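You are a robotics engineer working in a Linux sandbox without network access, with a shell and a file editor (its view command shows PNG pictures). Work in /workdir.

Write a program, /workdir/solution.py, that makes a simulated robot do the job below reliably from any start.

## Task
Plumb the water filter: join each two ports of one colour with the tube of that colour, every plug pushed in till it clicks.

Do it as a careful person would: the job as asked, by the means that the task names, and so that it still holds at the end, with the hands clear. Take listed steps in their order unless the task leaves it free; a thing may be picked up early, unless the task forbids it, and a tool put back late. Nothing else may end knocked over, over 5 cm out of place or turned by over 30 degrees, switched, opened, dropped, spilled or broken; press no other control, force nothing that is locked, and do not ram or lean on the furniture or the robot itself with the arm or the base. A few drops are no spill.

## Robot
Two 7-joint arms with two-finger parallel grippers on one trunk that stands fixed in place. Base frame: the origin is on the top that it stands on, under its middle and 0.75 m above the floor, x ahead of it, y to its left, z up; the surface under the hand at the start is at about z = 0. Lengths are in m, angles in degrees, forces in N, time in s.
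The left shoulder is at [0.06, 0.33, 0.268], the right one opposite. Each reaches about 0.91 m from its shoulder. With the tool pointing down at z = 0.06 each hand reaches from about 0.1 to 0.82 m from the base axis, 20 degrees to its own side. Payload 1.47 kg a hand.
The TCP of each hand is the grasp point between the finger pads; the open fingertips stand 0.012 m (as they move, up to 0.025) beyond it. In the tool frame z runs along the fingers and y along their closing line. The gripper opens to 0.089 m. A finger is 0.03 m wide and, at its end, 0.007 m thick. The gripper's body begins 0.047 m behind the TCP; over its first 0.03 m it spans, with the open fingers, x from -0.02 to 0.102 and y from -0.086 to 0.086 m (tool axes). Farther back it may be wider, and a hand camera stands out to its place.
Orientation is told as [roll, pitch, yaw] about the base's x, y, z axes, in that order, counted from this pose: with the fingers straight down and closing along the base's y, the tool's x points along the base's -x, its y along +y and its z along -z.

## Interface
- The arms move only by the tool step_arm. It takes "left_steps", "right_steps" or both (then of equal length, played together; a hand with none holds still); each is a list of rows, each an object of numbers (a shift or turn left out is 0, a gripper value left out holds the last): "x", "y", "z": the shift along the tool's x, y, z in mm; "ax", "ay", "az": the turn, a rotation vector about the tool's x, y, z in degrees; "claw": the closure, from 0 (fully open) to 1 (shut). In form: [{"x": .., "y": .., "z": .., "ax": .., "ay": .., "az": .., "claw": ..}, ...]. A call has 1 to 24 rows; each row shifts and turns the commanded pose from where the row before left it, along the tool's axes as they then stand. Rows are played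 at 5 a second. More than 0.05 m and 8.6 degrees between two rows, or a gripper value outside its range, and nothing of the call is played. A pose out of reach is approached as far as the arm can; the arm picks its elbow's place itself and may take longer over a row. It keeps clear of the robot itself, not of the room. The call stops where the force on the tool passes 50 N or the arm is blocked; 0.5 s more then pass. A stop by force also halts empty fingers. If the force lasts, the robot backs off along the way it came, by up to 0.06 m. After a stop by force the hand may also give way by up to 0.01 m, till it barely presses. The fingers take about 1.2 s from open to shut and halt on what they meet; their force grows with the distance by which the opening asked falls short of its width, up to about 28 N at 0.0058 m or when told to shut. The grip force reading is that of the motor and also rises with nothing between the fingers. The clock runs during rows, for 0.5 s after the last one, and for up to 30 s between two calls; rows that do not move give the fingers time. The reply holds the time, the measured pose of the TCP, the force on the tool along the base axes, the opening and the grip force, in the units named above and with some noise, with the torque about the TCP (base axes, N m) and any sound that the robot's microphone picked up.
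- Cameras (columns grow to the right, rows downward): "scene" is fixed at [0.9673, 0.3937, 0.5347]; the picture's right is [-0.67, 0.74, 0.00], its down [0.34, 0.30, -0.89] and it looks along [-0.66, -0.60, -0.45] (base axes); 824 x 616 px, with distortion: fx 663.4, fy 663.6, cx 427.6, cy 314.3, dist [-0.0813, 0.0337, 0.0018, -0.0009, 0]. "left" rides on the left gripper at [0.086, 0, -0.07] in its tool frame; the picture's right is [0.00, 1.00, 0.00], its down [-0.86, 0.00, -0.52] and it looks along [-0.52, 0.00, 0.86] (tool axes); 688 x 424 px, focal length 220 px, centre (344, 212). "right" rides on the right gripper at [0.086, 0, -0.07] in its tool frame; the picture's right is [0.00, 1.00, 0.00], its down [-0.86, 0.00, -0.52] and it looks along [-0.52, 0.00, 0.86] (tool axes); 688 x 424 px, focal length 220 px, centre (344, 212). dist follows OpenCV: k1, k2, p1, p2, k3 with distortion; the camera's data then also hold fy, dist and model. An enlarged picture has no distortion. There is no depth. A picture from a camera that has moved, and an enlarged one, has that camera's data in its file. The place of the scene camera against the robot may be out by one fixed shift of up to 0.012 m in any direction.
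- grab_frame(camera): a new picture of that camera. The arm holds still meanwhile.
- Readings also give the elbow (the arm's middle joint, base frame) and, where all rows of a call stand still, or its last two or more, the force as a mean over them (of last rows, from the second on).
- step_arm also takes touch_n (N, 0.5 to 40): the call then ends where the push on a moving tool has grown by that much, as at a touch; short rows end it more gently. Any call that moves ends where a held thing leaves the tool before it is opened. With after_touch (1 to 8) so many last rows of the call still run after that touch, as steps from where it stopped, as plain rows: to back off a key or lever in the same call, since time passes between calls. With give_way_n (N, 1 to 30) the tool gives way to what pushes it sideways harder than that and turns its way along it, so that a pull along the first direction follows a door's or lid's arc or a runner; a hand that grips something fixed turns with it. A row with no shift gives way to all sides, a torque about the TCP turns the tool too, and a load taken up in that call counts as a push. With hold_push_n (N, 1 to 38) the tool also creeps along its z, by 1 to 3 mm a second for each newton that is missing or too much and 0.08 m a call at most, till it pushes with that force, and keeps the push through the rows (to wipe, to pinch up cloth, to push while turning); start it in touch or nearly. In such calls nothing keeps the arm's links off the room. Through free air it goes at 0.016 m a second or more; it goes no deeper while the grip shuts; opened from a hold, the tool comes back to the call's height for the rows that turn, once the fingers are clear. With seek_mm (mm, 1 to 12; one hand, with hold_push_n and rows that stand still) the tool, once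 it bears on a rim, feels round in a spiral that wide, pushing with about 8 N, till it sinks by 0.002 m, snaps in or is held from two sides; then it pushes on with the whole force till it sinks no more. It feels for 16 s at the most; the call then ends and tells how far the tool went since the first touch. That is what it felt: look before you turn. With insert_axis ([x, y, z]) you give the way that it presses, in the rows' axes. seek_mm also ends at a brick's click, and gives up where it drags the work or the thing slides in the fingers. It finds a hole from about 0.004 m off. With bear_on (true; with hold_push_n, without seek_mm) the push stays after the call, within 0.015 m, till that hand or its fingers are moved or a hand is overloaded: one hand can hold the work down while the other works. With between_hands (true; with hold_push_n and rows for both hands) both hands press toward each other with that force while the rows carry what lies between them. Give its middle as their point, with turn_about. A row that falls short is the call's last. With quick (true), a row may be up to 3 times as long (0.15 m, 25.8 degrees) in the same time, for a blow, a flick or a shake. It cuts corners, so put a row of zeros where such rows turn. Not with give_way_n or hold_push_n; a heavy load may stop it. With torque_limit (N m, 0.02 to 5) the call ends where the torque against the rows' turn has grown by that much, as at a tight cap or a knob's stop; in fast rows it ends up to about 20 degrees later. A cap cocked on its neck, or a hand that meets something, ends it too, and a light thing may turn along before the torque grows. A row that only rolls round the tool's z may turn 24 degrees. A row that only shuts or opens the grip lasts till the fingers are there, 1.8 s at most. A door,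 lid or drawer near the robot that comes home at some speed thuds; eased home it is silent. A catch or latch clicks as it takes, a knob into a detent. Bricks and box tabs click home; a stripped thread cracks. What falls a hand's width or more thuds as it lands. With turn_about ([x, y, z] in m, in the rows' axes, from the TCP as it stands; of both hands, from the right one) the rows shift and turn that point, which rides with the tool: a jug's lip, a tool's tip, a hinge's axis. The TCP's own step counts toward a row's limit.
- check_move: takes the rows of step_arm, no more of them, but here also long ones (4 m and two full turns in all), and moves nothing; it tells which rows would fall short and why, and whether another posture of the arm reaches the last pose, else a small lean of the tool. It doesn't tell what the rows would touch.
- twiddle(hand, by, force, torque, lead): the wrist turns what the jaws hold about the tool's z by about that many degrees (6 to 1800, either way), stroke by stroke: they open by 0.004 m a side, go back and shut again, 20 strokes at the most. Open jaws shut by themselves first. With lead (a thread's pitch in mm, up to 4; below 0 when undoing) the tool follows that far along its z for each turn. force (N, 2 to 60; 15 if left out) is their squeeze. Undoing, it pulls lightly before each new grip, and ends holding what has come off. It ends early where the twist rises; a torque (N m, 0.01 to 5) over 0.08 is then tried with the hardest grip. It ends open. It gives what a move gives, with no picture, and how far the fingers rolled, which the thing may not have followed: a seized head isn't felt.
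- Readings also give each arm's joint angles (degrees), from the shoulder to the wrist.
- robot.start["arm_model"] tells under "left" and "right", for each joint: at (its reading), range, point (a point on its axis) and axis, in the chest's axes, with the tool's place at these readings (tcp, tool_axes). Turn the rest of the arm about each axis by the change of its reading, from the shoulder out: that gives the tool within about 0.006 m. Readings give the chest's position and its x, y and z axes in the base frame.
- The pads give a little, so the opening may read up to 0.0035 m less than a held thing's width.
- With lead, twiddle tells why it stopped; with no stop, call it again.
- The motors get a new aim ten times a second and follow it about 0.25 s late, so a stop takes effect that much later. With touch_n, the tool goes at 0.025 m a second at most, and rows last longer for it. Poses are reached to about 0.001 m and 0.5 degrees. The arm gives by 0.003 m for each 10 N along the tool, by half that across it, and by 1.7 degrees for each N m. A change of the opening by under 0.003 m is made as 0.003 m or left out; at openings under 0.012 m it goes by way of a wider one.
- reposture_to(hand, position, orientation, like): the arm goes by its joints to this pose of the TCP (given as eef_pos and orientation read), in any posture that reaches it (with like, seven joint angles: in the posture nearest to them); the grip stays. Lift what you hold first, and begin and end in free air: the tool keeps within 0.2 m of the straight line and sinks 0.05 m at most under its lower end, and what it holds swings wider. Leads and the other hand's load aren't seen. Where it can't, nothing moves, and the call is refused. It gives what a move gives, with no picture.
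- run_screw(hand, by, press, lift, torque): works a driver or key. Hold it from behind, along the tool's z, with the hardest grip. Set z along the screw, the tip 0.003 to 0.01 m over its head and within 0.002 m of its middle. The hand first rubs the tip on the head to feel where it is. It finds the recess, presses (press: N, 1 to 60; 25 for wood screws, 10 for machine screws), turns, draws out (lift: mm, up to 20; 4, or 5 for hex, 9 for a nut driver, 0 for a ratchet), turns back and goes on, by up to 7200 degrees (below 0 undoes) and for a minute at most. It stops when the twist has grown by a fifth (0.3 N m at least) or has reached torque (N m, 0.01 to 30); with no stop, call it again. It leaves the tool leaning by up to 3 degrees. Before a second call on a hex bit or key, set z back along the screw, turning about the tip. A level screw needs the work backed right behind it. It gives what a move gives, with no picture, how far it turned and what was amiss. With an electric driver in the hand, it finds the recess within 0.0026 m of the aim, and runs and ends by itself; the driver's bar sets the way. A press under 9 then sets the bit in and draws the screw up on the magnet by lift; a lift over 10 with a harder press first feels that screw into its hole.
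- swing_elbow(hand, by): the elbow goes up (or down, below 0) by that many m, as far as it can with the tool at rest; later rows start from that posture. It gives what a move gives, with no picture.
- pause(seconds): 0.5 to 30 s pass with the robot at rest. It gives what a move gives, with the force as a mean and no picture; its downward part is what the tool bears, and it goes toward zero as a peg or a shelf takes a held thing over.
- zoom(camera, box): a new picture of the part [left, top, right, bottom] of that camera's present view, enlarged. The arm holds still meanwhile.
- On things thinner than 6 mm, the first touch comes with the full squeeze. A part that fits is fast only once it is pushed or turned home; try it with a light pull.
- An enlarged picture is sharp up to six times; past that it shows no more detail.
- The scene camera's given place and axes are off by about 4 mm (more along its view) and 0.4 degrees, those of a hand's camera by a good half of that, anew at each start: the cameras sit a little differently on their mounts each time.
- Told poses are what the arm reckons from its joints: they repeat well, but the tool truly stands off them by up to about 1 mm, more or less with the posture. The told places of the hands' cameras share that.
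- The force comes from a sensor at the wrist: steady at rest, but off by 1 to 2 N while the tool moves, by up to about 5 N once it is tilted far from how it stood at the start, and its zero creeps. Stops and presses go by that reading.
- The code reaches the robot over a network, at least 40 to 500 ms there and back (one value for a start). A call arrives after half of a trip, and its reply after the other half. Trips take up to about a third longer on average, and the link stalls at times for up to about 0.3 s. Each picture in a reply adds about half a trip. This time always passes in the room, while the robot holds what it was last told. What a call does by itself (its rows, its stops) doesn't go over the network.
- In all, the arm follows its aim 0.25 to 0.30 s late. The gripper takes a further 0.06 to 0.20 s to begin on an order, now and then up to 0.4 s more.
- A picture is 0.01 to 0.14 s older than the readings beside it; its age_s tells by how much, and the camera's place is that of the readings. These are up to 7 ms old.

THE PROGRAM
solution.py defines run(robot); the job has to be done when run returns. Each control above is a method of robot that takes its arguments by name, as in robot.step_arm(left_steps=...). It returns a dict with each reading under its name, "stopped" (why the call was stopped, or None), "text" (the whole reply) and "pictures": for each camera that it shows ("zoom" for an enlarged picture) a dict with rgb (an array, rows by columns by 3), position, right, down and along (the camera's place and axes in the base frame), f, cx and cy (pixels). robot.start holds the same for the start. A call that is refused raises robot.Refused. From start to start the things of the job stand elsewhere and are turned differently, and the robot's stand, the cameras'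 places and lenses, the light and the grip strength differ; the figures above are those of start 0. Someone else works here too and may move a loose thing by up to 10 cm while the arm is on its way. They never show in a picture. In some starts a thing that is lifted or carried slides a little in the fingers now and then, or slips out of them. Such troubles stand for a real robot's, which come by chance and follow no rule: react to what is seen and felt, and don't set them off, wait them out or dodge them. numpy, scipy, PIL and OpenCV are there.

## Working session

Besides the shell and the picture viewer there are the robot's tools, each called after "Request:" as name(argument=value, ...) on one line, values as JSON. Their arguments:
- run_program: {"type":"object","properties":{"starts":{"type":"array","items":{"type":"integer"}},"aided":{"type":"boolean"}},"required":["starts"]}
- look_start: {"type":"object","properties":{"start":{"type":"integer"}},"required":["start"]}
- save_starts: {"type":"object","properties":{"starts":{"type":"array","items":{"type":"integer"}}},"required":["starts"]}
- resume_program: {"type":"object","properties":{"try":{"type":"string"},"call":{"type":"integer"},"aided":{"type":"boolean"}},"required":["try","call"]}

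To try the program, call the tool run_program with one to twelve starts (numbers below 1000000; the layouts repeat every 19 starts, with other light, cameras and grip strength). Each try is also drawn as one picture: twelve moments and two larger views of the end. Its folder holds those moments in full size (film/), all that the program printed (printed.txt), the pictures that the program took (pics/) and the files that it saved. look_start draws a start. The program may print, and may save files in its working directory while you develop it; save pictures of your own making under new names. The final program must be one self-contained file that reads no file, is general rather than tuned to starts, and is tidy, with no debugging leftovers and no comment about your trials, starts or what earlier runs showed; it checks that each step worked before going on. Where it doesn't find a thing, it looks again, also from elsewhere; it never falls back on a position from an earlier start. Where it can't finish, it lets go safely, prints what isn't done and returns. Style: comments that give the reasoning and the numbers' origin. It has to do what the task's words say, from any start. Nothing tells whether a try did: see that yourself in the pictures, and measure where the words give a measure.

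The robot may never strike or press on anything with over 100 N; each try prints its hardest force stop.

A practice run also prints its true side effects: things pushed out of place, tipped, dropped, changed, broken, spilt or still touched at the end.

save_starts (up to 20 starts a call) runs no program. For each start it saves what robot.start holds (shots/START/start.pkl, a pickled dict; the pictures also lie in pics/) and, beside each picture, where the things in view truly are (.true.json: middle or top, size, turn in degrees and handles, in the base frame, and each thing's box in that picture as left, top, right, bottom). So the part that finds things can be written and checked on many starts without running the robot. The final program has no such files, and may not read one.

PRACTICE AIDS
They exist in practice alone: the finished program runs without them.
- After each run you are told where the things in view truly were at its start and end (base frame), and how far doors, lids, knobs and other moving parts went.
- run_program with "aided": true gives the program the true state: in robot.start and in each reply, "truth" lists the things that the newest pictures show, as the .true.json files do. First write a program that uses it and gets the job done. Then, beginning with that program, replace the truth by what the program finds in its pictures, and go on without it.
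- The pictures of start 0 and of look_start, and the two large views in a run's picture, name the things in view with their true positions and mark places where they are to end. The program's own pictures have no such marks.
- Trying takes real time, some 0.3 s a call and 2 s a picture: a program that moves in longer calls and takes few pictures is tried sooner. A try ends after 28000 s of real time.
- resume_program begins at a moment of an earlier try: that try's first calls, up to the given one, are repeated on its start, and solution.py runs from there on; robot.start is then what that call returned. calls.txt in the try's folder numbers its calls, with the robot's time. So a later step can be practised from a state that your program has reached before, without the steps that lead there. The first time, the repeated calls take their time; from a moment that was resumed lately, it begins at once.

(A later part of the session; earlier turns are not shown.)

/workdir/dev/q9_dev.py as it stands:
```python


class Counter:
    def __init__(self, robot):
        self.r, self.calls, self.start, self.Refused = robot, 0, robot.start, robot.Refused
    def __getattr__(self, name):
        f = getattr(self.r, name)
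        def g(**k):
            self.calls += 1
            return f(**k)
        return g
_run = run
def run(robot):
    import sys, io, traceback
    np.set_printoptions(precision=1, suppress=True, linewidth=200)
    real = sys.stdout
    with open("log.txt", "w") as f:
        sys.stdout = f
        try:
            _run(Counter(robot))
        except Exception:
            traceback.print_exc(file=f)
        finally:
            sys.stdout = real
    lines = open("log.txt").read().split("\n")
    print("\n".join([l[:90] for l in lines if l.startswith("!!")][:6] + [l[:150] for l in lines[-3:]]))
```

```bash
cd /workdir; ls dev; wc -l dev/q*.py; cat dev/build.sh; for s in 6 18; do echo == $s; cat runs/019_start$s/log.txt | cut -c1-220 | head -80; done
```

```text
base0.py
brief.sh
build.sh
c1.py
c2.py
d1.py
d2.py
e1.py
e2.py
e3.py
e4.py
e5.py
g1.py
g2.py
g3.py
geo.py
lay.py
ld.py
mont.py
old_q3_job.py
old_q4_job.py
p1_core.py
p2_arm.py
q1_see.py
q2_arm.py
q3_plan.py
q4_job.py
q9_dev.py
seq.py
sol_018.py
t1.py
t10.py
t2.py
t3.py
t4.py
t5.py
t6.py
t7.py
t8.py
t9.py
top.py
v1.py
x1.py
  435 dev/q1_see.py
  172 dev/q2_arm.py
   90 dev/q3_plan.py
  741 dev/q4_job.py
   26 dev/q9_dev.py
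 1464 total
cd /workdir/dev; cat q1_see.py q2_arm.py q3_plan.py q4_job.py $1 q9_dev.py > ../solution.py; python3 -m py_compile ../solution.py
== 6
oyygorbgrpbp
left fix [-0.00065, 0.00047, -0.00326, 0.00405, -0.00151, -0.00478] bal [0.954, 0.999, 1.089]
cal [9, 5, 7, 6] rms um 161.1 [283.6  91.6  41.5] -3.4
right fix [0.00231, -0.00168, 0.00054, 0.00019, 0.00406, -0.0031] bal [0.997, 0.987, 1.021]
cal [12, 5, 8, 6] rms um 134.6 [281.5  91.2  41.3] -3.3
bench [ 670. -545.] next table z 25.5
   filter [282.7  90.7  41. ] -3.4 [7, 9] rms um 342 
   posture left [ 23.4 -31.4  -7.  138.1  -6.7  63.4  16.4] [-37.1 379.1 545. ]
   posture right [ 11.6 -19.3  25.9 126.9   1.8  63.1  39.6] [   4.1 -318.1  559.8]
   upright right [ 52.5 -17.5 -10.2 126.7 -11.7  64.   50.7] [  43.9 -366.   563. ] None
t=58 call 39 survey
      red 785 under  | r d113 s-166 a23 q0.98 c0.00/0.00 r0.0 +1 | r d132 s-223 a18 q0.98 c0.00/0.00 r0.0 -1
      orange 931 under  | o d147 s-109 a3 q0.97 c0.00/0.00 r0.0 -1 | o d148 s-49 a3 q0.98 c0.00/0.00 r0.0 +1
      yellow 1088 under  | y d78 s152 a3 q0.99 c0.10/0.00 r0.0 -1 | y d71 s177 a18 q0.98 c0.09/0.00 r0.0 +1
      green 774 under  | g d124 s-383 a28 q0.97 c0.00/0.00 r0.0 -1 | g d98 s-329 a28 q0.99 c0.00/0.00 r0.0 +1
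      blue 853 under  | b d99 s69 a8 q0.98 c0.00/0.00 r0.0 +1 | b d108 s8 a8 q0.99 c0.00/0.00 r0.0 -1
      purple 859 under  | p d131 s313 a-37 q0.96 c0.31/0.00 r0.0 -1 | p d118 s299 a-2 q0.95 c0.36/0.01 r0.0 +1
swung [ 44.9 -42.4 -59.7 123.8 -35.3  72.8  -4.9] [-34.2 488.  502. ]
   filter [282.3  90.7  40.7] -3.4 [7, 9] rms um 536 
   posture left [ 52.8 -36.5 -29.9 136.9 -23.   67.6  30.4] [ -2.1 454.9 530.8]
   upright left [ 13.8 -30.8   1.1 138.   -1.5  63.   11.7] [-42.1 353.9 546.9] None
   posture right [ 51.9 -17.5  -9.8 126.4 -11.2  64.4  50. ] [  43.1 -366.   563. ]
t=71 call 48 survey
      red 784 under  | r d113 s-166 a18 q0.98 c0.00/0.00 r0.0 +1 | r d133 s-223 a18 q0.98 c0.00/0.00 r0.0 -1
      orange 932 under  | o d146 s-108 a3 q0.97 c0.00/0.00 r0.0 -1 | o d146 s-48 a3 q0.97 c0.00/0.00 r0.0 +1
      yellow 1076 under  | y d78 s152 a3 q0.99 c0.10/0.00 r0.0 -1 | y d72 s178 a18 q0.97 c0.08/0.00 r0.0 +1
      green 783 under  | g d125 s-383 a28 q0.97 c0.00/0.00 r0.0 -1 | g d100 s-328 a28 q0.98 c0.00/0.01 r0.0 +1
      blue 851 under  | b d101 s69 a8 q0.98 c0.00/0.00 r0.0 +1 | b d108 s10 a13 q0.98 c0.00/0.00 r0.0 -1
      purple 866 under  | p d119 s299 a-2 q0.95 c0.38/0.01 r0.0 +1 | p d130 s312 a-37 q0.94 c0.33/0.00 r0.0 -1
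swung [ 41.8 -39.1 -58.8 124.  -31.7  70.6  -8.1] [-31.9 473.  512. ]
   filter [282.5  90.5  41.1] -3.5 [7, 9] rms um 498 
   posture left [ 48.2 -35.  -26.5 137.3 -20.4  66.4  28.1] [ -8.8 442.  535.1]
   upright left [ 13.5 -30.7   1.3 138.   -1.6  62.8  11.8] [-41.8 353.  547. ] None
   posture right [ 53.2 -17.6 -11.  126.2 -11.6  64.6  50.4] [  44.  -367.9  562.9]
t=84 call 57 survey
      red 785 under  | r d113 s-166 a18 q0.98 c0.00/0.00 r0.0 +1 | r d133 s-223 a18 q0.98 c0.00/0.00 r0.0 -1
      orange 925 under  | o d148 s-109 a3 q0.97 c0.00/0.01 r0.0 -1 | o d146 s-49 a-2 q0.97 c0.00/0.00 r0.0 +1
      yellow 1069 under  | y d78 s152 a3 q0.99 c0.10/0.00 r0.0 -1 | y d72 s178 a18 q0.98 c0.08/0.01 r0.0 +1
      green 774 under  | g d125 s-383 a28 q0.97 c0.00/0.00 r0.0 -1 | g d98 s-328 a28 q0.99 c0.00/0.00 r0.0 +1
      blue 870 under  | b d101 s69 a13 q0.98 c0.00/0.00 r0.0 +1 | b d108 s10 a13 q0.98 c0.00/0.00 r0.0 -1
      purple 857 under  | p d117 s299 a-2 q0.94 c0.34/0.00 r0.0 +1 | p d132 s312 a-37 q0.94 c0.29/0.01 r0.0 -1
   order p9 b6 r8 g3 o0 y2
>> stem p d132 s312 a-37 q0.94 left to 85.0 255.9
   close p d131 s313 a-40 q0.91 z 9.7 pitch -5.2 seen [92.5 83.8] clutter 35.7
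   down True [0.5 0.4 5.6] z 31.1 [-0.2  0.3  0.1]
   gap 11.5
   gap 11.5
!! the fingers do not hold what they should
   filter [282.3  90.5  40.9] -3.5 [7, 9] rms um 475 
   posture left [  9.  -30.8   4.7 137.7   1.3  63.3   9.2] [-44.8 342.  546.1]
   posture right [ 50.5 -17.6  -8.4 126.5 -10.9  64.2  49.9] [  41.1 -365.1  563. ]
t=113 call 77 survey
      red 769 under  | r d112 s-166 a23 q0.98 c0.01/0.00 r0.0 +1 | r d133 s-222 a18 q0.97 c0.00/0.01 r0.0 -1
      orange 927 under  | o d147 s-109 a3 q0.97 c0.00/0.00 r0.0 -1 | o d147 s-49 a3 q0.98 c0.00/0.01 r0.0 +1
      yellow 1092 under  | y d78 s153 a3 q0.99 c0.13/0.00 r0.0 -1 | y d73 s178 a18 q0.97 c0.07/0.01 r0.0 +1
      green 802 under  | g d126 s-381 a28 q0.98 c0.00/0.01 r0.0 -1 | g d99 s-329 a28 q0.98 c0.00/0.00 r0.0 +1
      blue 855 under  | b d99 s68 a8 q0.97 c0.00/0.00 r0.0 +1 | b d107 s9 a8 q0.99 c0.00/0.00 r0.0 -1
      purple 841 under  | p d119 s299 a-2 q0.95 c0.37/0.01 r0.0 +1 | p d131 s313 a-37 q0.94 c0.33/0.00 r0.0 -1
   order p9 b6 r8 g3 o0 y2
>> stem p d131 s313 a-37 q0.94 left to 85.0 255.9
   close p d133 s313 a-41 q0.91 z 11.0 pitch -4.8 seen [92.2 83.2] clutter 34.5
   down True [0.9 0.1 4.8] z 30.3 [-0.2  0.2 -0.2]
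   gap 14.9
   gap 14.9
!! the fingers do not hold what they should
   filter [282.3  90.6  41. ] -3.5 [7, 9] rms um 491 
   posture left [  4.7 -31.4   8.5 138.    3.2  63.    7.6] [-49.1 331.1 545.1]
   posture right [ 51.1 -17.6  -9.  126.4 -11.1  64.3  50. ] [  42.  -366.   563.1]
t=143 call 97 survey
      red 787 under  | r d113 s-166 a23 q0.98 c0.00/0.00 r0.0 +1 | r d132 s-223 a18 q0.98 c0.00/0.00 r0.0 -1
      orange 934 under  | o d147 s-108 a3 q0.97 c0.00/0.00 r0.0 -1 | o d148 s-50 a-2 q0.97 c0.00/0.01 r0.0 +1
      yellow 1101 under  | y d79 s152 a3 q0.99 c0.10/0.01 r0.0 -1 | y d72 s178 a18 q0.97 c0.09/0.00 r0.0 +1
      green 782 under  | g d127 s-381 a28 q0.98 c0.00/0.01 r0.0 -1 | g d97 s-329 a28 q0.98 c0.00/0.00 r0.0 +1
      blue 856 under  | b d100 s70 a13 q0.96 c0.00/0.00 r0.0 +1 | b d108 s8 a8 q0.99 c0.00/0.00 r0.0 -1
      purple 823 under  | p d133 s313 a-42 q0.95 c0.31/0.00 r0.0 -1 | p d118 s299 a-2 q0.95 c0.31/0.01 r0.0 +1
   order p9 b6 r8 g3 o4 y2
== 18
oyygorbgrpbp
left fix [0.00154, -0.00509, -0.00205, -0.00226, 0.00282, -0.00075] bal [0.942, 1.012, 1.098]
cal [12, 6, 7, 8] rms um 101.5 [288.7  -1.9  40.6] 1.3
right fix [0.00065, -0.00133, -0.00401, -0.00332, 3e-05, -0.00269] bal [0.946, 1.025, 1.081]
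cal [11, 7, 7, 7] rms um 82.5 [287.7  -3.5  41.1] 1.4
bench [ 700. -505.] next table z 25.3
   filter [288.2  -2.9  39.7] 1.2 [10, 8] rms um 765 
   posture left [ 15.  -26.1  12.1 133.7   0.5  63.   27.6] [-23.1 341.1 554. ]
   posture right [ 26.9 -24.2   1.1 132.8  -4.6  62.5  28.7] [  -5.  -362.   557.1]
t=59 call 37 survey
      red 690 under  | r d85 s-142 a24 q0.98 c0.00/0.00 r0.0 +1 | r d109 s-197 a24 q0.96 c0.00/0.01 r0.0 -1
      orange 852 under  | o d122 s-71 a14 q0.93 c0.47/0.01 r0.0 +1 | o d117 s-51 a-16 q0.94 c0.66/0.00 r0.0 -1
      yellow 1021 under  | y d127 s150 a9 q0.98 c0.00/0.00 r0.0 -1 | y d118 s208 a9 q0.98 c0.00/0.00 r0.0 +1
      green 757 under  | g d164 s-248 a9 q0.96 c0.00/0.01 r0.0 +1 | g d175 s-309 a9 q0.98 c0.00/0.00 r0.0 -1
      blue 743 under  | b d116 s86 a-51 q0.97 c0.00/0.00 r0.0 +1 | b d65 s42 a-46 q0.99 c0.00/0.00 r0.0 -1
      purple 754 under  | p d99 s384 a29 q0.95 c0.00/0.00 r0.0 +1 | p d133 s334 a29 q0.98 c0.01/0.02 r0.0 -1
swung [ 38.4 -48.1 -45.1 135.3 -33.9  74.1  10.3] [-68.1 478.9 491.1]
   filter [288.3  -2.7  39.7] 1.2 [10, 8] rms um 756 
   posture left [ 55.2 -27.6 -21.6 133.2 -17.5  65.5  42.5] [ 23.  417.3 550. ]
   posture right [ 27.2 -24.5   0.9 133.   -4.4  62.6  28.3] [  -6.2 -362.9  556. ]
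t=70 call 45 survey
      red 686 under o | r d85 s-142 a24 q0.98 c0.00/0.00 r0.0 +1 | r d108 s-198 a24 q0.96 c0.00/0.00 r0.0 -1
      orange 871 under  | o d117 s-50 a-16 q0.94 c0.64/0.00 r0.0 -1 | o d123 s-71 a14 q0.93 c0.45/0.01 r0.0 +1
      yellow 1025 under  | y d126 s150 a9 q0.99 c0.00/0.00 r0.0 -1 | y d120 s210 a9 q0.98 c0.01/0.00 r0.0 +1
      green 760 under  | g d165 s-250 a14 q0.97 c0.00/0.01 r0.0 +1 | g d176 s-308 a14 q0.98 c0.00/0.01 r0.0 -1
      blue 740 under  | b d117 s86 a-51 q0.98 c0.00/0.00 r0.0 +1 | b d64 s41 a-46 q0.97 c0.00/0.00 r0.0 -1
      purple 732 under  | p d100 s385 a29 q0.94 c0.00/0.00 r0.0 +1 | p d132 s334 a29 q0.99 c0.01/0.01 r0.0 -1
swung [ 51.9 -59.3 -50.3 133.5 -44.6  83.2  19. ] [-53.1 540.1 446.1]
   filter [288.5  -2.9  39.8] 1.2 [10, 8] rms um 615 
   posture left [ 74.4 -32.5 -36.6 132.2 -27.3  69.3  50.7] [ 57.  456.1 537.9]
   upright left [ 45.1 -26.  -13.5 133.3 -12.7  64.2  38.3] [ 11.  397.  553.9] None
   posture right [ 26.  -24.1   2.  132.6  -4.2  62.7  28.2] [  -5.  -360.   557.1]
t=83 call 54 survey
      red 683 under o | r d84 s-142 a24 q0.98 c0.00/0.00 r0.0 +1 | r d109 s-197 a24 q0.96 c0.00/0.00 r0.0 -1
      orange 855 under  | o d116 s-51 a-16 q0.93 c0.65/0.00 r0.0 -1 | o d122 s-71 a14 q0.92 c0.46/0.00 r0.0 +1
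      yellow 1020 under  | y d128 s150 a9 q0.99 c0.00/0.00 r0.0 -1 | y d121 s210 a9 q0.97 c0.00/0.01 r0.0 +1
      green 769 under  | g d164 s-248 a14 q0.96 c0.00/0.01 r0.0 +1 | g d175 s-309 a9 q0.98 c0.00/0.00 r0.0 -1
      blue 736 under  | b d116 s86 a-51 q0.98 c0.00/0.00 r0.0 +1 | b d65 s41 a-46 q0.97 c0.00/0.00 r0.0 -1
      purple 763 under  | p d99 s385 a29 q0.97 c0.00/0.00 r0.0 +1 | p d132 s333 a29 q0.99 c0.01/0.01 r0.0 -1
   order p11 b6 r8 g3 o0 y2
>> stem o d116 s-51 a-16 q0.93 right to 85.0 -415.3
   close o d121 s-53 a-23 q0.90 z 11.6 pitch 2.1 seen [97.  58.8] clutter 63.6
   down True [ 1.  -1.   6.6] z 32.1 [ 0.3  0.3 -0.1]
   gap 8.0
   gap 8.0
!! the fingers do not hold what they should
   filter [288.2  -2.7  39.5] 1.2 [10, 8] rms um 784 
   posture left [ 44.  -25.9 -12.6 133.3 -12.2  64.2  37.8] [  9. 395. 554.]
   posture right [ 33.5 -24.5  -4.6 132.9  -7.2  62.8  30.9] [   0.9 -373.9  556. ]
t=116 call 74 survey
      red 634 under o | r d86 s-142 a24 q0.98 c0.00/0.00 r0.0 +1 | r d107 s-199 a24 q0.95 c0.00/0.00 r0.0 -1
      orange 884 under b | o d114 s-59 a-16 q0.94 c0.48/0.00 r0.0 -1 | o d123 s-81 a19 q0.92 c0.43/0.00 r0.0 +1
      yellow 1009 under  | y d128 s150 a9 q0.99 c0.00/0.00 r0.0 -1 | y d119 s208 a9 q0.99 c0.00/0.00 r0.0 +1
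      green 749 under  | g d163 s-250 a14 q0.97 c0.00/0.00 r0.0 +1 | g d174 s-308 a9 q0.97 c0.00/0.00 r0.0 -1
      blue 845 under  | b d117 s84 a-51 q0.98 c0.00/0.00 r0.0 +1 | b d64 s39 a-51 q0.97 c0.00/0.00 r0.0 -1
      purple 763 under  | p d100 s385 a29 q0.96 c0.00/0.00 r0.0 +1 | p d132 s334 a29 q0.98 c0.01/0.01 r0.0 -1
   order p11 b6 r8 g3 o0 y2
>> stem o d114 s-59 a-16 q0.94 right to 85.0 -415.6
   close o d118 s-62 a-21 q0.96 z 11.1 pitch -0.1 seen [97.6 77. ] clutter 48.3
   off [array([0.4, 0.8, 0.4])]
   down True [-0.3  0.1  5.2] z 30.7 [0.5 0.  0.2]
   gap 14.3
   gap 14.3
!! the fingers do not hold what they should
   filter [288.4  -2.8  39.8] 1.2 [10, 8] rms um 666 
   posture left [ 41.7 -25.7 -10.6 133.3 -11.3  64.1  37.3] [  5.9 391.  554. ]
   posture right [ 43.3 -24.9 -12.9 132.6 -11.4  63.5  34.7] [  12.2 -390.9  555. ]
t=151 call 95 survey
      red 642 under  | r d86 s-142 a24 q0.98 c0.00/0.01 r0.0 +1 | r d107 s-198 a24 q0.96 c0.00/0.00 r0.0 -1
      orange 886 under b | o d114 s-60 a-16 q0.95 c0.44/0.00 r0.0 -1 | o d121 s-82 a19 q0.94 c0.42/0.00 r0.0 +1
      yellow 1014 under  | y d126 s148 a9 q0.98 c0.00/0.00 r0.0 -1 | y d119 s209 a9 q0.99 c0.00/0.00 r0.0 +1
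      green 769 under  | g d164 s-249 a9 q0.97 c0.00/0.00 r0.0 +1 | g d174 s-308 a9 q0.98 c0.00/0.00 r0.0 -1
      blue 842 under  | b d116 s85 a-51 q0.98 c0.00/0.00 r0.0 +1 | b d63 s40 a-51 q0.97 c0.00/0.00 r0.0 -1
      purple 762 under  | p d101 s386 a29 q0.95 c0.00/0.00 r0.0 +1 | p d132 s332 a29 q0.98 c0.04/0.00 r0.0 -1
   order p11 b6 r8 g3 o0 y2
```

```bash
cd /workdir; cat dev/q4_job.py
```

```text
DOUBT = True  #dev
PATIENCE = 12
OPEN_GAP = 0.022
FINGERTIP = 0.0245
GRIP_BACK = 0.005
LEAN = 4.0
LOW_Z, HIGH_Z = 0.105, 0.34
PLUG_GAP, TUBE_GAP = (0.011, 0.0162), (0.0038, 0.0075)
HIGH_REACH, LOW_REACH = 0.6, 0.69
WIDE_BOX, CLOSE_BOX, HELD_BOX = (120, 5, 568, 281), (229, 130, 459, 272), (263, 222, 425, 322)
HAND = np.array([(x, side * y, z) for side in (-1, 1) for x, y, z in (
    (-0.015, 0.02, 0.025), (0.015, 0.02, 0.025), (-0.02, 0.035, -0.02), (0.02, 0.035, -0.02), (-0.02, 0.065, -0.047),
    (0.102, 0.065, -0.047), (-0.04, 0.065, -0.1), (0.04, 0.065, -0.1), (-0.04, 0.03, -0.083), (0.12, 0.03, -0.08))])


class Retry(Exception):
    """A step did not work; the job goes on with a new survey."""


def log(*a):
    print(*[np.round(x, 1) if isinstance(x, (np.ndarray, float, np.floating)) else x for x in a], flush=True)


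class Job:
    def __init__(self, robot):
        self.robot, self.rig = robot, Rig(robot)
        self.arms, self.state = self.rig.arms, self.rig.state
        self.filter = self.colours = self.bench = self.seam = self.held = self.held_gap = None
        self.tubes, self.plans, self.order = [], [], []
        self.joined, self.unsure, self.checked = set(), set(), set()
        self.failures, self.rests = [], []
        self.tugs, self.setbacks, self.prepared = 0, 0, False

    def other(self, arm):
        return self.arms[arm is self.arms[0]]

    def lookout(self, arm, along=0.46):
        out, aside = ((0.0, 0.0), (0.04, 0.04), (-0.02, 0.08))[self.setbacks % 3]
        return self.filter.place(0.12 + out, min(arm.side * (along + aside), self.wall - 0.18), 0.29), self.filter.angle, -10.0

    @property
    def wall(self):
        return 0.64 if self.bench is None else self.filter.local(self.bench[1])[1]

    # Seeing

    def look_down(self, along):
        self.rig.move({arm: [self.lookout(arm, along)] for arm in self.arms})
        return [arm.look(WIDE_BOX) for arm in self.arms]

    def search_filter(self):
        """Looks for the row of ports with the hands' cameras, from farther and farther ahead."""
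        for ahead in (0.4, 0.48, 0.56):
            self.rig.move({arm: [(np.array([ahead, arm.side * 0.2, 0.3]), 0.0, 0.0)] for arm in self.arms})
            unit = match_filter([arm.look() for arm in self.arms])
            if unit:
                return unit
        raise Retry("the filter is not seen")

    def prepare(self):
        scene = View(self.robot.grab_frame(camera="scene")["pictures"]["scene"])
        self.filter = match_filter([scene]) or self.search_filter()
        views = self.look_down(0.25)
        for arm, view in zip(self.arms, views):
            arm.balance = view.balance
        self.colours = read_colours(views + [scene], self.filter)
        self.filter = match_filter(views, self.colours) or self.search_filter()
        log("".join(COLOURS[c][0] for c in self.colours))
        for arm in self.arms:
            self.calibrate(arm)
        self.measure_bench()

    def calibrate(self, arm):
        unit = self.filter
        middle = np.clip(arm.side * 0.12, *(arm.shoulder[1] - unit.middle[1] + np.array([-0.25, 0.25])))
        sights = []
        for out, along, z, turn, lean in ((0.2, 0, 0.2, 0, 22), (0.13, -0.08, 0.1, -35, 15), (0.13, 0.08, 0.1, 35, 15),
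                                          (0.06, 0, 0.095, 0, 10)):
            pose = unit.place(out, middle + along, z), unit.angle + turn, lean
            self.rig.move({arm: [pose], self.other(arm): [self.lookout(self.other(arm))]})
            view = arm.look()
            seen = see_ports(view, unit, self.colours)
            if seen:
                sights.append((view, seen))

        def residuals(p):
            errors = [p[4:7] / 0.01, p[7:] / 0.017, [(p[3] - PORT_Z) / 0.003]]
            for view, seen in sights:
                view.correct(p[4:])
                errors.append(disc_errors(view, Filter(*p[:4]), seen))
            return np.concatenate(errors)

        fit = least_squares(residuals, [*unit.middle[:2], unit.angle, PORT_Z, *np.zeros(6)], loss="soft_l1",
                            f_scale=0.5, x_scale=[0.001, 0.001, 0.1] + [0.001] * 7)
        self.filter, arm.fix = Filter(*fit.x[:4]), fit.x[4:]
        print(arm.name, "fix", np.round(arm.fix, 5).tolist(), "bal", np.round(arm.balance.astype(float), 3).tolist())  #dev
        log("cal", [len(s) for _, s in sights], "rms um", fit.fun[7:].std() * 1000, self.filter.middle * 1000, self.filter.angle)
        arm.move(arm.shifted(UP * 0.1))

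    def locate_filter(self, views):
        for search in (False, True):
            unit = match_filter(views, self.colours) if search else self.filter
            if unit is None:
                break
            sights = [(view, seen) for view in views if (seen := see_ports(view, unit, self.colours))]
            if sum(len(seen) for _, seen in sights) < 2:
                continue

            def residuals(p):
                return np.concatenate([disc_errors(view, Filter(*p), seen) for view, seen in sights]
                                      + [[(p[3] - PORT_Z) / 0.003, (p[2] - unit.angle) / 3]])

            fit = least_squares(residuals, [*unit.middle[:2], unit.angle, PORT_Z], loss="soft_l1", f_scale=0.5,
                                x_scale=[0.001, 0.001, 0.1, 0.001])
            log("   filter", fit.x[[0, 1, 3]] * 1000, round(fit.x[2], 2), [len(s) for _, s in sights], "rms um", int(fit.fun[:-2].std() * 1000), "searched" * search)
            if abs(fit.x[3] - PORT_Z) < 0.004:
                self.filter = Filter(*fit.x)
                return True
        log("   filter not seen")
        return False

    def table_plan(self, views, height, low, high):
        """A plan of what lies on the table. The filter is blanked, and so is the plug of a half-joined tube that
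        sits in it. Joined tubes hang in the air and are drawn from their own height."""
        plan = Plan(views, height, low, high, raised=[tube.colour for tube in self.tubes if not tube.open])
        out, along = self.filter.local(plan.points)
        plan.layers[:, (out < 0.003) & (np.abs(along) < 0.37)] = 0
        for view in views:
            share = (view.origin[2] - PORT_Z) / (view.origin[2] - height)
            out, along = self.filter.local(view.origin + (plan.points - view.origin) * share)
            for port in self.joined:
                if self.tubes[self.colours[port]].open:
                    plan.layers[self.colours[port], (out < BODY + 0.004) & (np.abs(along - port_along(port)) < 0.011)] = 0
        return plan

    def measure_bench(self):
        """How far tubes may be laid along the filter, each way: as far as the wooden top goes (red exceeds blue by
        0.2 or more of their sum there, by 0.16 at most on the wall), and on to the next table if that is level."""
        steps, ends = np.arange(0.36, 0.76, 0.005), []
        for arm, view in zip(self.arms, self.look_down(0.46)):
            points = np.array([[self.filter.place(out, arm.side * step, 0.0) for out in np.arange(0, 0.25, 0.01)] for step in steps])
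            red, _, blue = (view.sample(points) * view.balance).transpose(2, 0, 1)
            wood = np.quantile((red - blue) / (red + blue + 1), 0.8, axis=1) > 0.17
            ends.append(arm.side * steps[np.append(wood[:-1], False).argmin()])
        self.bench = np.array([self.filter.place(0.1, end, 0.0) for end in sorted(ends)])
        self.seam, arm = self.bench[0].copy(), self.arms[1]
        spot = self.seam - self.filter.along * 0.1
        arm.grip(OPEN_GAP)
        arm.move((spot + UP * 0.2, self.filter.angle, 0.0), (spot + UP * 0.06, self.filter.angle, 0.0))
        if arm.feel(-UP * 0.045, 0.003, 3.0) and abs(arm.position[2] - FINGERTIP) < 0.005:
            self.bench[0] -= self.filter.along * 0.27
        log("bench", np.array(ends) * 1000, "next table z", arm.position[2] * 1000)
        self.withdraw()

    def survey(self):
        views = self.look_down(0.16)
        self.locate_filter(views)
        for arm in self.arms:
            arm.set_upright()
        views += self.look_down(0.46)
        for port in self.joined - self.checked:
            seated = max(plug_in_port(view, self.filter, port, self.colours[port]) for view in views)
            if seated < 0.7: log("!! seated", port, seated * 100)  #dev
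            if seated < 0.25:
                self.unsure.add(port)
        self.tubes = [Tube(colour, [port for port in range(PORTS) if self.colours[port] == colour], self.joined)
                      for colour in range(WHITE)]
        self.plans, found = [], []
        sides = np.array([view.origin[1] for view in views])
        for index, view in enumerate(views):
            plan = self.table_plan([view], REST_Z, view.origin - [0.3, 0.31, 0], view.origin + [0.17, 0.31, 0])
            self.plans.append(plan)
            own = (np.abs(plan.points[..., 1:2] - sides).argmin(-1) == index) & (self.filter.local(plan.points)[0] < 0.34)
            masks = plan.solid()
            for upper, lower in crossings(masks, own):
                if self.tubes[upper].open:
                    self.tubes[lower].under.add(self.tubes[upper])
            for tube, mask in zip(self.tubes, masks):
                tube.cells = np.r_[tube.cells, self.filter.flat(plan.points[::2, ::2][(own & (mask > 0))[::2, ::2]])]
                for plug in find_plugs(plan, tube.colour) if tube.open else []:
                    plug.clutter, plug.stem_clutter = clutter(plan, plug), stem_clutter(plan, plug)
                    found.append((plug.score - 0.5 * abs(plug.middle[1] - view.origin[1]), plug))
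        for _, plug in sorted(found, key=lambda entry: -entry[0]):
            tube = self.tubes[plug.colour]
            if plug.score > 0.65 and len(tube.plugs) < len(tube.open) and len(tube.cells) and all(
                    np.linalg.norm(plug.middle - other.middle) > 0.011 for other in tube.plugs):
                tube.plugs.append(plug)
        arcs = self.obstacles(tube for tube in self.tubes if not tube.open)
        for tube in self.tubes:
            for plug, mate in zip(tube.plugs, tube.plugs[::-1]):
                plug.roofed = crowding(arcs, footprint(self.filter.flat(plug.middle), plug.angle - self.filter.angle))
                rest = self.filter.place(*tube.cells.mean(0), 0.0) if mate is plug else mate.middle + 0.08 * mate.back
                plug.side = np.copysign(1, np.cross(plug.back + mate.back, plug.middle + 0.08 * plug.back - rest)[2])
        log(f"t={self.state['clock']:.0f} call {getattr(self.robot, 'calls', 0)} survey")
        for tube in self.tubes:  #dev
            if tube.open: log("     ", COLOURS[tube.colour], len(tube.cells), "under", "".join(COLOURS[t.colour][0] for t in tube.under), "|", " | ".join(self.tell(p) + f" c{p.clutter:.2f}/{p.stem_clutter:.2f} r{p.roofed:.1f} {p.side:+.0f}" for p in tube.plugs))  #dev

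    def tell(self, p):  #dev
        d, s = self.filter.local(p.middle)  #dev
        return f"{COLOURS[p.colour][0]} d{d*1000:.0f} s{s*1000:.0f} a{wrap(p.angle - self.filter.angle):.0f} q{p.score:.2f}"  #dev

    # Deciding

    def obstacles(self, tubes):
        return cKDTree(np.concatenate([NOWHERE] + [tube.cells for tube in tubes]))

    def others(self, tube):
        return self.obstacles(other for other in self.tubes if other is not tube)

    def covers(self, arm, point, reach):
        """Whether the point is within that level distance of the shoulder and clear of the other, waiting hand."""
        return np.linalg.norm((point - arm.shoulder)[:2]) < reach and arm.side * self.filter.local(point)[1] > -0.22

    def serves(self, arm, port):
        return arm.side * port_along(port) > -0.18 and self.covers(arm, self.filter.port(port) + self.filter.out * 0.05, 0.62)

    def direct(self, point, port):
        """Whether one arm can take a plug from this point to the port."""
        return any(self.serves(arm, port) and self.covers(arm, point, LOW_REACH) for arm in self.arms)

    def failed(self, plug):
        return sum(other.colour == plug.colour and np.linalg.norm((other.middle - plug.middle)[:2]) < 0.012
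                   for other in self.failures)

    def difficulty(self, plug):
        """From 0 for a plug that lies free; from 1 on it isn't tried."""
        return 5 * plug.clutter + 0.4 * plug.roofed + max(0.85 - plug.score, 0) + 0.6 * self.failed(plug)

    def next_tube(self):
        """(tube, port): the port is None where the tube has to be moved aside."""
        handicap = {port: 0.4 for port in range(PORTS)}
        for tube in self.tubes:
            for plug in tube.plugs:
                port = tube.port_for(plug)
                handicap[port] = 0.3 * min(self.difficulty(plug), 1) + 0.2 * (not self.direct(plug.middle, port))
        self.order = [(tube, tube.open[0], port_along(np.array(tube.ports))) for tube in self.tubes if len(tube.open) == 1]
        self.order += best_order(self.tubes, handicap)
        log("   order", " ".join(f"{COLOURS[t.colour][0]}{p}" for t, p, _ in self.order))
        if not self.order:
            raise Retry("a tube is not seen")
        first, port, zone = self.order[0]
        loose = [tube for tube, _, _ in self.order if len(tube.open) == 2]
        blockers = [tube for tube in loose if tube.blocks(first, zone)]
        if len(first.open) == 1 or not blockers:
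            return first, port
        tube = blockers[-1]
        for _ in loose:
            tube = next((upper for upper in loose if upper in tube.under and tube not in upper.under), tube)
        return tube, None

    def resting_place(self, arm, tube, side):
        """(cost, (out, along)) of the best place for this arm to lay a loose tube down by the plug on that side."""
        rank = [step[0] for step in self.order].index(tube)
        port, obstacles = self.order[rank][1], self.others(tube)
        overlap = {other: 0.15 for other in self.tubes if not other.open}
        overlap.update({step[0]: 0.6 if index < rank else 0.3 for index, step in enumerate(self.order) if index != rank})
        first, seam = self.filter.local(np.array([self.bench[0], self.seam]))[1]
        options = [(np.inf, (0.1, 0.0))]
        for along in np.arange(first + 0.11, self.wall - 0.12 - TRAIL * (side < 0), 0.01):
            beside = along - side * TRAIL
            low, high = min(along, beside) - 0.025, max(along, beside) + 0.025
            shared = 0.05 * abs(along - port_along(port)) + 0.2 * (min(abs(along - seam), abs(beside - seam)) < 0.025)
            shared += sum(0.25 if index else 2.0 for index, (_, _, zone) in enumerate(self.order[:rank])
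                          if low < zone[1] and high > zone[0])
            shared += 0.3 * sum(colour == tube.colour and abs(rest - along) < 0.03 for colour, rest in self.rests)
            for out in (0.06, 0.085, 0.11, 0.135, 0.16):
                point = self.filter.place(out, along, 0.0)
                if self.covers(arm, point, HIGH_REACH + 0.03):
                    cost = shared + 0.3 * abs(out - 0.085) + (0.2 if rank else 2.0) * (not self.direct(point, port))
< truncated lines 272-443 >
...ug(arm).tip)[0]

    def push(self, arm, port, snapped=False):
        """Pushes the stem in step by step, giving way sideways; True at the click."""
        self.unsure.add(port)
        out = self.filter.out
        rest, force, clicked = arm.lean_on(0 * out), np.zeros(3), False
        trace = []  #dev
        for _ in range(25):
            before = force @ out
            force = arm.lean_on(-out * 0.002 + np.clip((force - out * before) / 4000, -0.001, 0.001)) - rest
            depth = self.depth(arm)
            clicked |= depth > 0.008 and ("snap" in self.state["text"] or "click" in self.state["text"])
            snapped |= depth > 0.0125 and force @ out < before - 2
            trace.append(f"{depth*1000:.1f}:{force @ out:.0f}" + "*" * clicked)  #dev
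            if clicked or force @ out > (11 if depth < 0.004 else 18 if snapped else 28) or depth > STEM + 0.007:
                break
        log("   push", " ".join(trace), "side", force, "" if clicked else "FAILED")
        log("   offset", np.array([self.filter.out, self.filter.along, UP]) @ (self.held_plug(arm).tip - self.filter.port(port)) * 1000)
        if clicked:
            self.joined.add(port)
            self.unsure.remove(port)
        self.relax(arm)
        return clicked

    def stays_in(self, arm, port):
        """A light pull, for when no click was heard. A plug that isn't latched ends clear of the face."""
        for _ in range(20):
            if self.depth(arm) < -0.005:
                break
            if arm.lean_on(self.filter.out * 0.002) @ self.filter.out < -9:
                log("   held against a pull", arm.force)
                self.joined.add(port)
                self.relax(arm)
                break
        self.check_hold(arm)
        self.unsure.remove(port)
        return port in self.joined

    def relax(self, arm):
        """Takes the strain out of an arm that presses, so that it doesn't jump when it lets go."""
        if np.linalg.norm(arm.force) > 4:
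            arm.lean_on(arm.position - arm.aim)

    def hover(self, arm, pose):
        arm.move((pose[0] * [1, 1, 0] + UP * LOW_Z, *pose[1:]), step=0.02)
        if not self.locate_filter([arm.look()]):
            raise Retry("the ports are not seen")

    def insert(self, arm, port):
        self.hover(arm, self.facing(port, 0.012))
        self.check_hold(arm)
        self.steady(self.other(arm), port)
        for _ in range(2):
            position, angle, lean = self.facing(port, 0.012)
            arm.move((position * [1, 1, 0] + UP * arm.aim[2], angle, lean), (position + UP * 0.005, angle, lean), step=0.02)
            self.locate_filter([arm.look()])
            self.measure_held(arm)
            arm.move(self.facing(port, 0.003), within=0.0005)
            if self.push(arm, port):
                return
            if self.depth(arm) < 0.004:
                self.unsure.remove(port)
                self.measure_held(arm, on_face=True)
                arm.move(arm.shifted(self.filter.out * 0.004))
                arm.move(self.facing(port, 0.003), within=0.0005)
                if self.push(arm, port):
                    return
            if self.stays_in(arm, port):
                return
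        raise Retry("the plug did not go home")

    def recheck(self, port):
        """Feels for a plug in a port that is in doubt. If there is one, it is pushed home and tried with a pull."""
        self.unsure.remove(port)
        self.checked.add(port)
        arm = min(self.arms, key=lambda arm: np.linalg.norm(self.filter.port(port) - arm.shoulder) - self.serves(arm, port))
        log(">> recheck", port, arm.name)

        def plug():
            return Plug(self.colours[port], self.filter.port(port) + self.filter.out * (BODY / 2 + 0.002), self.filter.angle)

        arm.grip(OPEN_GAP)
        self.hover(arm, self.grasp_pose(plug(), self.filter.angle))
        self.steady(self.other(arm), port)
        self.grasp(arm, plug(), self.grasp_pose(plug(), self.filter.angle))
        self.joined.discard(port)
        self.check_hold(arm)
        if not (self.push(arm, port, snapped=True) or self.stays_in(arm, port)):
            self.take_back(arm, (0.065, port_along(port)))

    def take_back(self, arm, spot):
        """Lays down a plug that did not go in, to be taken afresh."""
        self.relax(arm)
        self.lift(arm, LOW_Z)
        holder = self.other(arm)
        if holder.aim[2] < 0.2:
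            holder.move(holder.shifted(UP * 0.05), holder.shifted(UP * 0.18 + self.filter.out * 0.1), self.lookout(holder))
        self.lay_down(arm, spot)

    def withdraw(self):
        """Both hands let go and rise. They open wide just over the arcs, so that no tube stays hooked on them."""
        for arm in sorted(self.arms, key=lambda arm: arm.read("finger_gap")):
            self.relax(arm)
            if arm.read("finger_gap") < OPEN_GAP - 0.004:
                arm.grip(OPEN_GAP)
            if arm.aim[2] < 0.2 and self.filter:
                clear = arm.aim * [1, 1, 0] + self.filter.out * max(0.075 - self.filter.local(arm.aim)[0], 0)
                arm.move(arm.shifted(UP * 0.05), (clear + UP * max(arm.aim[2] + 0.05, 0.12), arm.angle, arm.lean), step=0.025)
                arm.grip(FULL_GAP)
                arm.move((clear + UP * 0.24, arm.angle, arm.lean))
            elif arm.read("finger_gap") < FULL_GAP - 0.01:
                arm.grip(FULL_GAP)

    def move_tube(self, tube, port):
        """Takes the tube by a plug, to `port` if that can be done and else to a resting place.
        False if no plug can be taken."""
        options = []
        for plug in tube.plugs:
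            for arm in self.arms:
                if self.difficulty(plug) < 1 and self.covers(arm, plug.middle, LOW_REACH + 0.04):
                    cost = self.difficulty(plug) + 0.1 * np.linalg.norm(plug.middle - arm.shoulder)
                    if port == tube.port_for(plug) and self.serves(arm, port):
                        options.append((cost - 0.4, plug, arm, None))
                    elif len(tube.open) == 1:
                        options.append((cost + 1, plug, arm, landing(tube.mate(port), port, self.others(tube))[1]))
                    else:
                        extra, spot = self.resting_place(arm, tube, plug.side)
                        options.append((cost + extra, plug, arm, spot))
        for cost, plug, arm, spot in sorted(options, key=lambda option: option[0]):
            angle = self.approach(arm, plug, 0, self.grasp_pose)
            if angle is not None:
                log(">>", self.tell(plug), arm.name, f"cost {cost:.2f}", "to", port if spot is None else np.array(spot) * 1000)
                self.failures.append(plug)
                self.pick(arm, plug, angle)
                self.failures.pop()
                if spot is None:
                    self.join(arm, tube, port)
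                else:
                    self.set_aside(arm, tube, spot)
                return True
        return False

    def set_aside(self, arm, tube, spot):
        self.rests.append((tube.colour, spot[1]))
        if len(tube.open) == 2:
            self.carry(arm, spot)
        self.lay_down(arm, spot)

    def join(self, arm, tube, port):
        """Plugs in the held plug. If that fails it is laid down, to be taken afresh."""
        mate, obstacles = tube.mate(port), self.others(tube)
        if len(tube.open) == 2:
            crowd, (out, along) = landing(port, mate, obstacles)
            way = np.sign(mate - port)
            spot = out, port_along(port) + (along - port_along(port) - way * TRAIL) / 0.88
            log("   landing", out * 1000, along * 1000, "crowd", crowd * 100)
            self.carry(arm, spot)
            spot = min(((0.065, along - way * gap) for gap in np.arange(0.05, 0.14, 0.01)), key=lambda spot: crowding(obstacles, footprint(spot)))
        else:
            spot = landing(mate, port, obstacles)[1]
        try:
            self.insert(arm, port)
            log("   HOME", port)  #dev
            if DOUBT and len(self.joined) in (1, 5): self.joined.discard(port); self.unsure.add(port)  #dev
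        except Retry:
            if port not in self.unsure:
                self.take_back(arm, spot)
            raise

    def uncross(self, tube):
        """Plugs that lie hooked in a V leave room only at their stems. The upper one lifts free; which that is
        doesn't show, so they take turns. False if no stem can be taken."""
        turn = (-1) ** sum(colour == tube.colour for colour, _ in self.rests)
        for plug in sorted(tube.plugs, key=lambda plug: turn * plug.side):
            if len(tube.open) < 2 or plug.stem_clutter > 0.1 or plug.score < 0.8 or self.failed(plug) > 1:
                continue
            arms = [arm for arm in self.arms if self.covers(arm, plug.middle, LOW_REACH)]
            for arm in sorted(arms, key=lambda arm: self.resting_place(arm, tube, plug.side)[0]):
                angle = self.approach(arm, plug, 0, self.stem_pose)
                if angle is not None:
                    out, along = self.resting_place(arm, tube, plug.side)[1]
                    log(">> stem", self.tell(plug), arm.name, "to", out * 1000, along * 1000)
                    self.failures.append(plug)
                    seen = self.inspect(arm, plug, angle)
                    self.pinch(arm, self.stem_pose(seen, angle + wrap(seen.angle - plug.angle)), 0.0135)
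                    self.lift(arm, LOW_Z)
                    self.set_aside(arm, tube, (max(out - 0.035, 0.045), along))
                    return True
        return False

    def pinch(self, arm, pose, gap):
        """Takes a stem or the tube itself, from that opening."""
        arm.grip(gap)
        self.reach_down(arm, pose)
        arm.grip(0.002)
        log("   gap", arm.read("finger_gap") * 1000)
        self.held_gap = TUBE_GAP
        self.check_hold(arm)

    def take_stretch(self, tube, near):
        """Closes the fingers on the tube itself, near that point; gives the arm and the piece that it holds."""
        plan = min(self.plans, key=lambda plan: abs(plan.points[..., 1].mean() - near[1]))
        stretch = find_stretch(plan, tube.colour, near, [other.middle for other in self.failures])
        if stretch is None:
            raise Retry(f"the {COLOURS[tube.colour]} tube is not seen")
        self.failures.append(stretch)
        stretch.angle += 180 * (stretch.back @ (stretch.middle - near) < 0)
        arms = sorted(self.arms, key=lambda arm: np.linalg.norm(stretch.middle - arm.shoulder))
        ways = ((arm, self.approach(arm, stretch, turn, self.grasp_pose)) for turn in (0, 180) for arm in arms
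                if self.covers(arm, stretch.middle, LOW_REACH + 0.04))
        arm, angle = next((way for way in ways if way[1] is not None), (None, None))
        if arm is None:
            raise Retry("that piece of the tube can't be reached")
        log(">> tug", self.tell(stretch), arm.name)
        views = self.close_views(arm, stretch, angle)
        plans = (self.table_plan(views, z, stretch.middle - 0.04, stretch.middle + 0.04) for z in np.arange(TUBE_R, 0.045, 0.004))
        seen = max(filter(None, (find_stretch(plan, tube.colour, stretch.middle) for plan in plans)),
                   key=lambda piece: piece.score, default=None)
        if seen is None:
            raise Retry("the tube is no longer where it was seen")
        log("   close", self.tell(seen), "z", seen.middle[2] * 1000)
        height = max(seen.middle[2] - 0.012, 0.0) + FINGERTIP + 0.001
        self.pinch(arm, (seen.middle * [1, 1, 0] + UP * height, angle + wrap(2 * (seen.angle - angle)) / 2, 0.0), 0.016)
        return arm, seen

    def tug(self, tube):
        """Moves a tube by the tube itself when the fingers can't get at a plug."""
        unit = self.filter
        plug = min(tube.plugs, key=self.difficulty, default=None)
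        if plug:
            near = plug.middle
        elif len(tube.cells):
            loose_end = self.obstacles([tube]).query(tube.cells, 60)[0].mean(1) + (tube.cells[:, 0] < 0.04)
            near = unit.place(*tube.cells[loose_end.argmin()], 0.0)
        else:
            raise Retry(f"the {COLOURS[tube.colour]} tube is not seen")
        arm, piece = self.take_stretch(tube, near)
        if len(tube.open) == 2:
            out, along = self.resting_place(arm, tube, plug.side if plug else 1)[1]
            self.lift(arm, LOW_Z)
            log("   shift to", out * 1000, along * 1000)
            self.set_aside(arm, tube, (min(out + np.linalg.norm(piece.middle - near), 0.18), along))
            return
        start, grip, obstacles = unit.flat(near), unit.flat(piece.middle), self.others(tube)
        skew = angle_of(piece.middle - near) - unit.angle
        self.tugs += 1

        def cost(shift):
            out, along = start + shift
            taut = np.hypot(out, along - port_along(tube.mate(tube.open[0]))) > 0.19
            return (crowding(obstacles, footprint((out, along), skew)) + 0.5 * crowding(obstacles, np.linspace(grip, grip + shift, 6)[2:])
                    + 2 * taut + 20 * max(0.07 - out, 0) + 5 * abs(np.linalg.norm(shift) - 0.035 - 0.02 * (self.tugs % 3)))

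        shift = min((length * heading(turn)[:2] for length in (0.035, 0.055, 0.075) for turn in np.arange(0.0, 360, 15)), key=cost)
        log("   shift", shift * 1000, "cost", cost(shift) * 100)
        arm.move(arm.shifted(UP * 0.004))
        arm.feel(shift[0] * unit.out + shift[1] * unit.along, 0.005, 8.0)
        arm.feel(-UP * 0.004, 0.002, 3.0)
        arm.grip(OPEN_GAP)

    def advance(self):
        """One round: hands clear, a fresh survey, and one plug or tube handled."""
        self.withdraw()
        if not self.prepared:
            self.prepare()
            self.prepared = True
        self.survey()
        if self.unsure:
            self.recheck(min(self.unsure))
        elif len(self.joined) < PORTS:
            tube, port = self.next_tube()
            if not (self.move_tube(tube, port) or self.uncross(tube)):
                self.tug(tube)
        else:
            return True
        return False

    def plumb(self):
        idle = most = 0
        last = []  #dev
        while idle < PATIENCE:
            try:
                if self.advance():
                    break
                last = []  #dev
            except (Retry, Blocked, self.robot.Refused) as trouble:
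                log("!!", trouble)
                self.setbacks += 1
                last.append(str(trouble))  #dev
                if len(last) >= 7 or last.count(last[-1]) >= 5: break  #dev
            idle = 0 if len(self.joined) > most else idle + 1
            most = max(most, len(self.joined))
        self.withdraw()
        log("joined", len(self.joined), sorted(self.joined), "t", self.state["clock"], "elbows", [int(1000 * a.back) for a in self.arms])


def run(robot):
    Job(robot).plumb()
```

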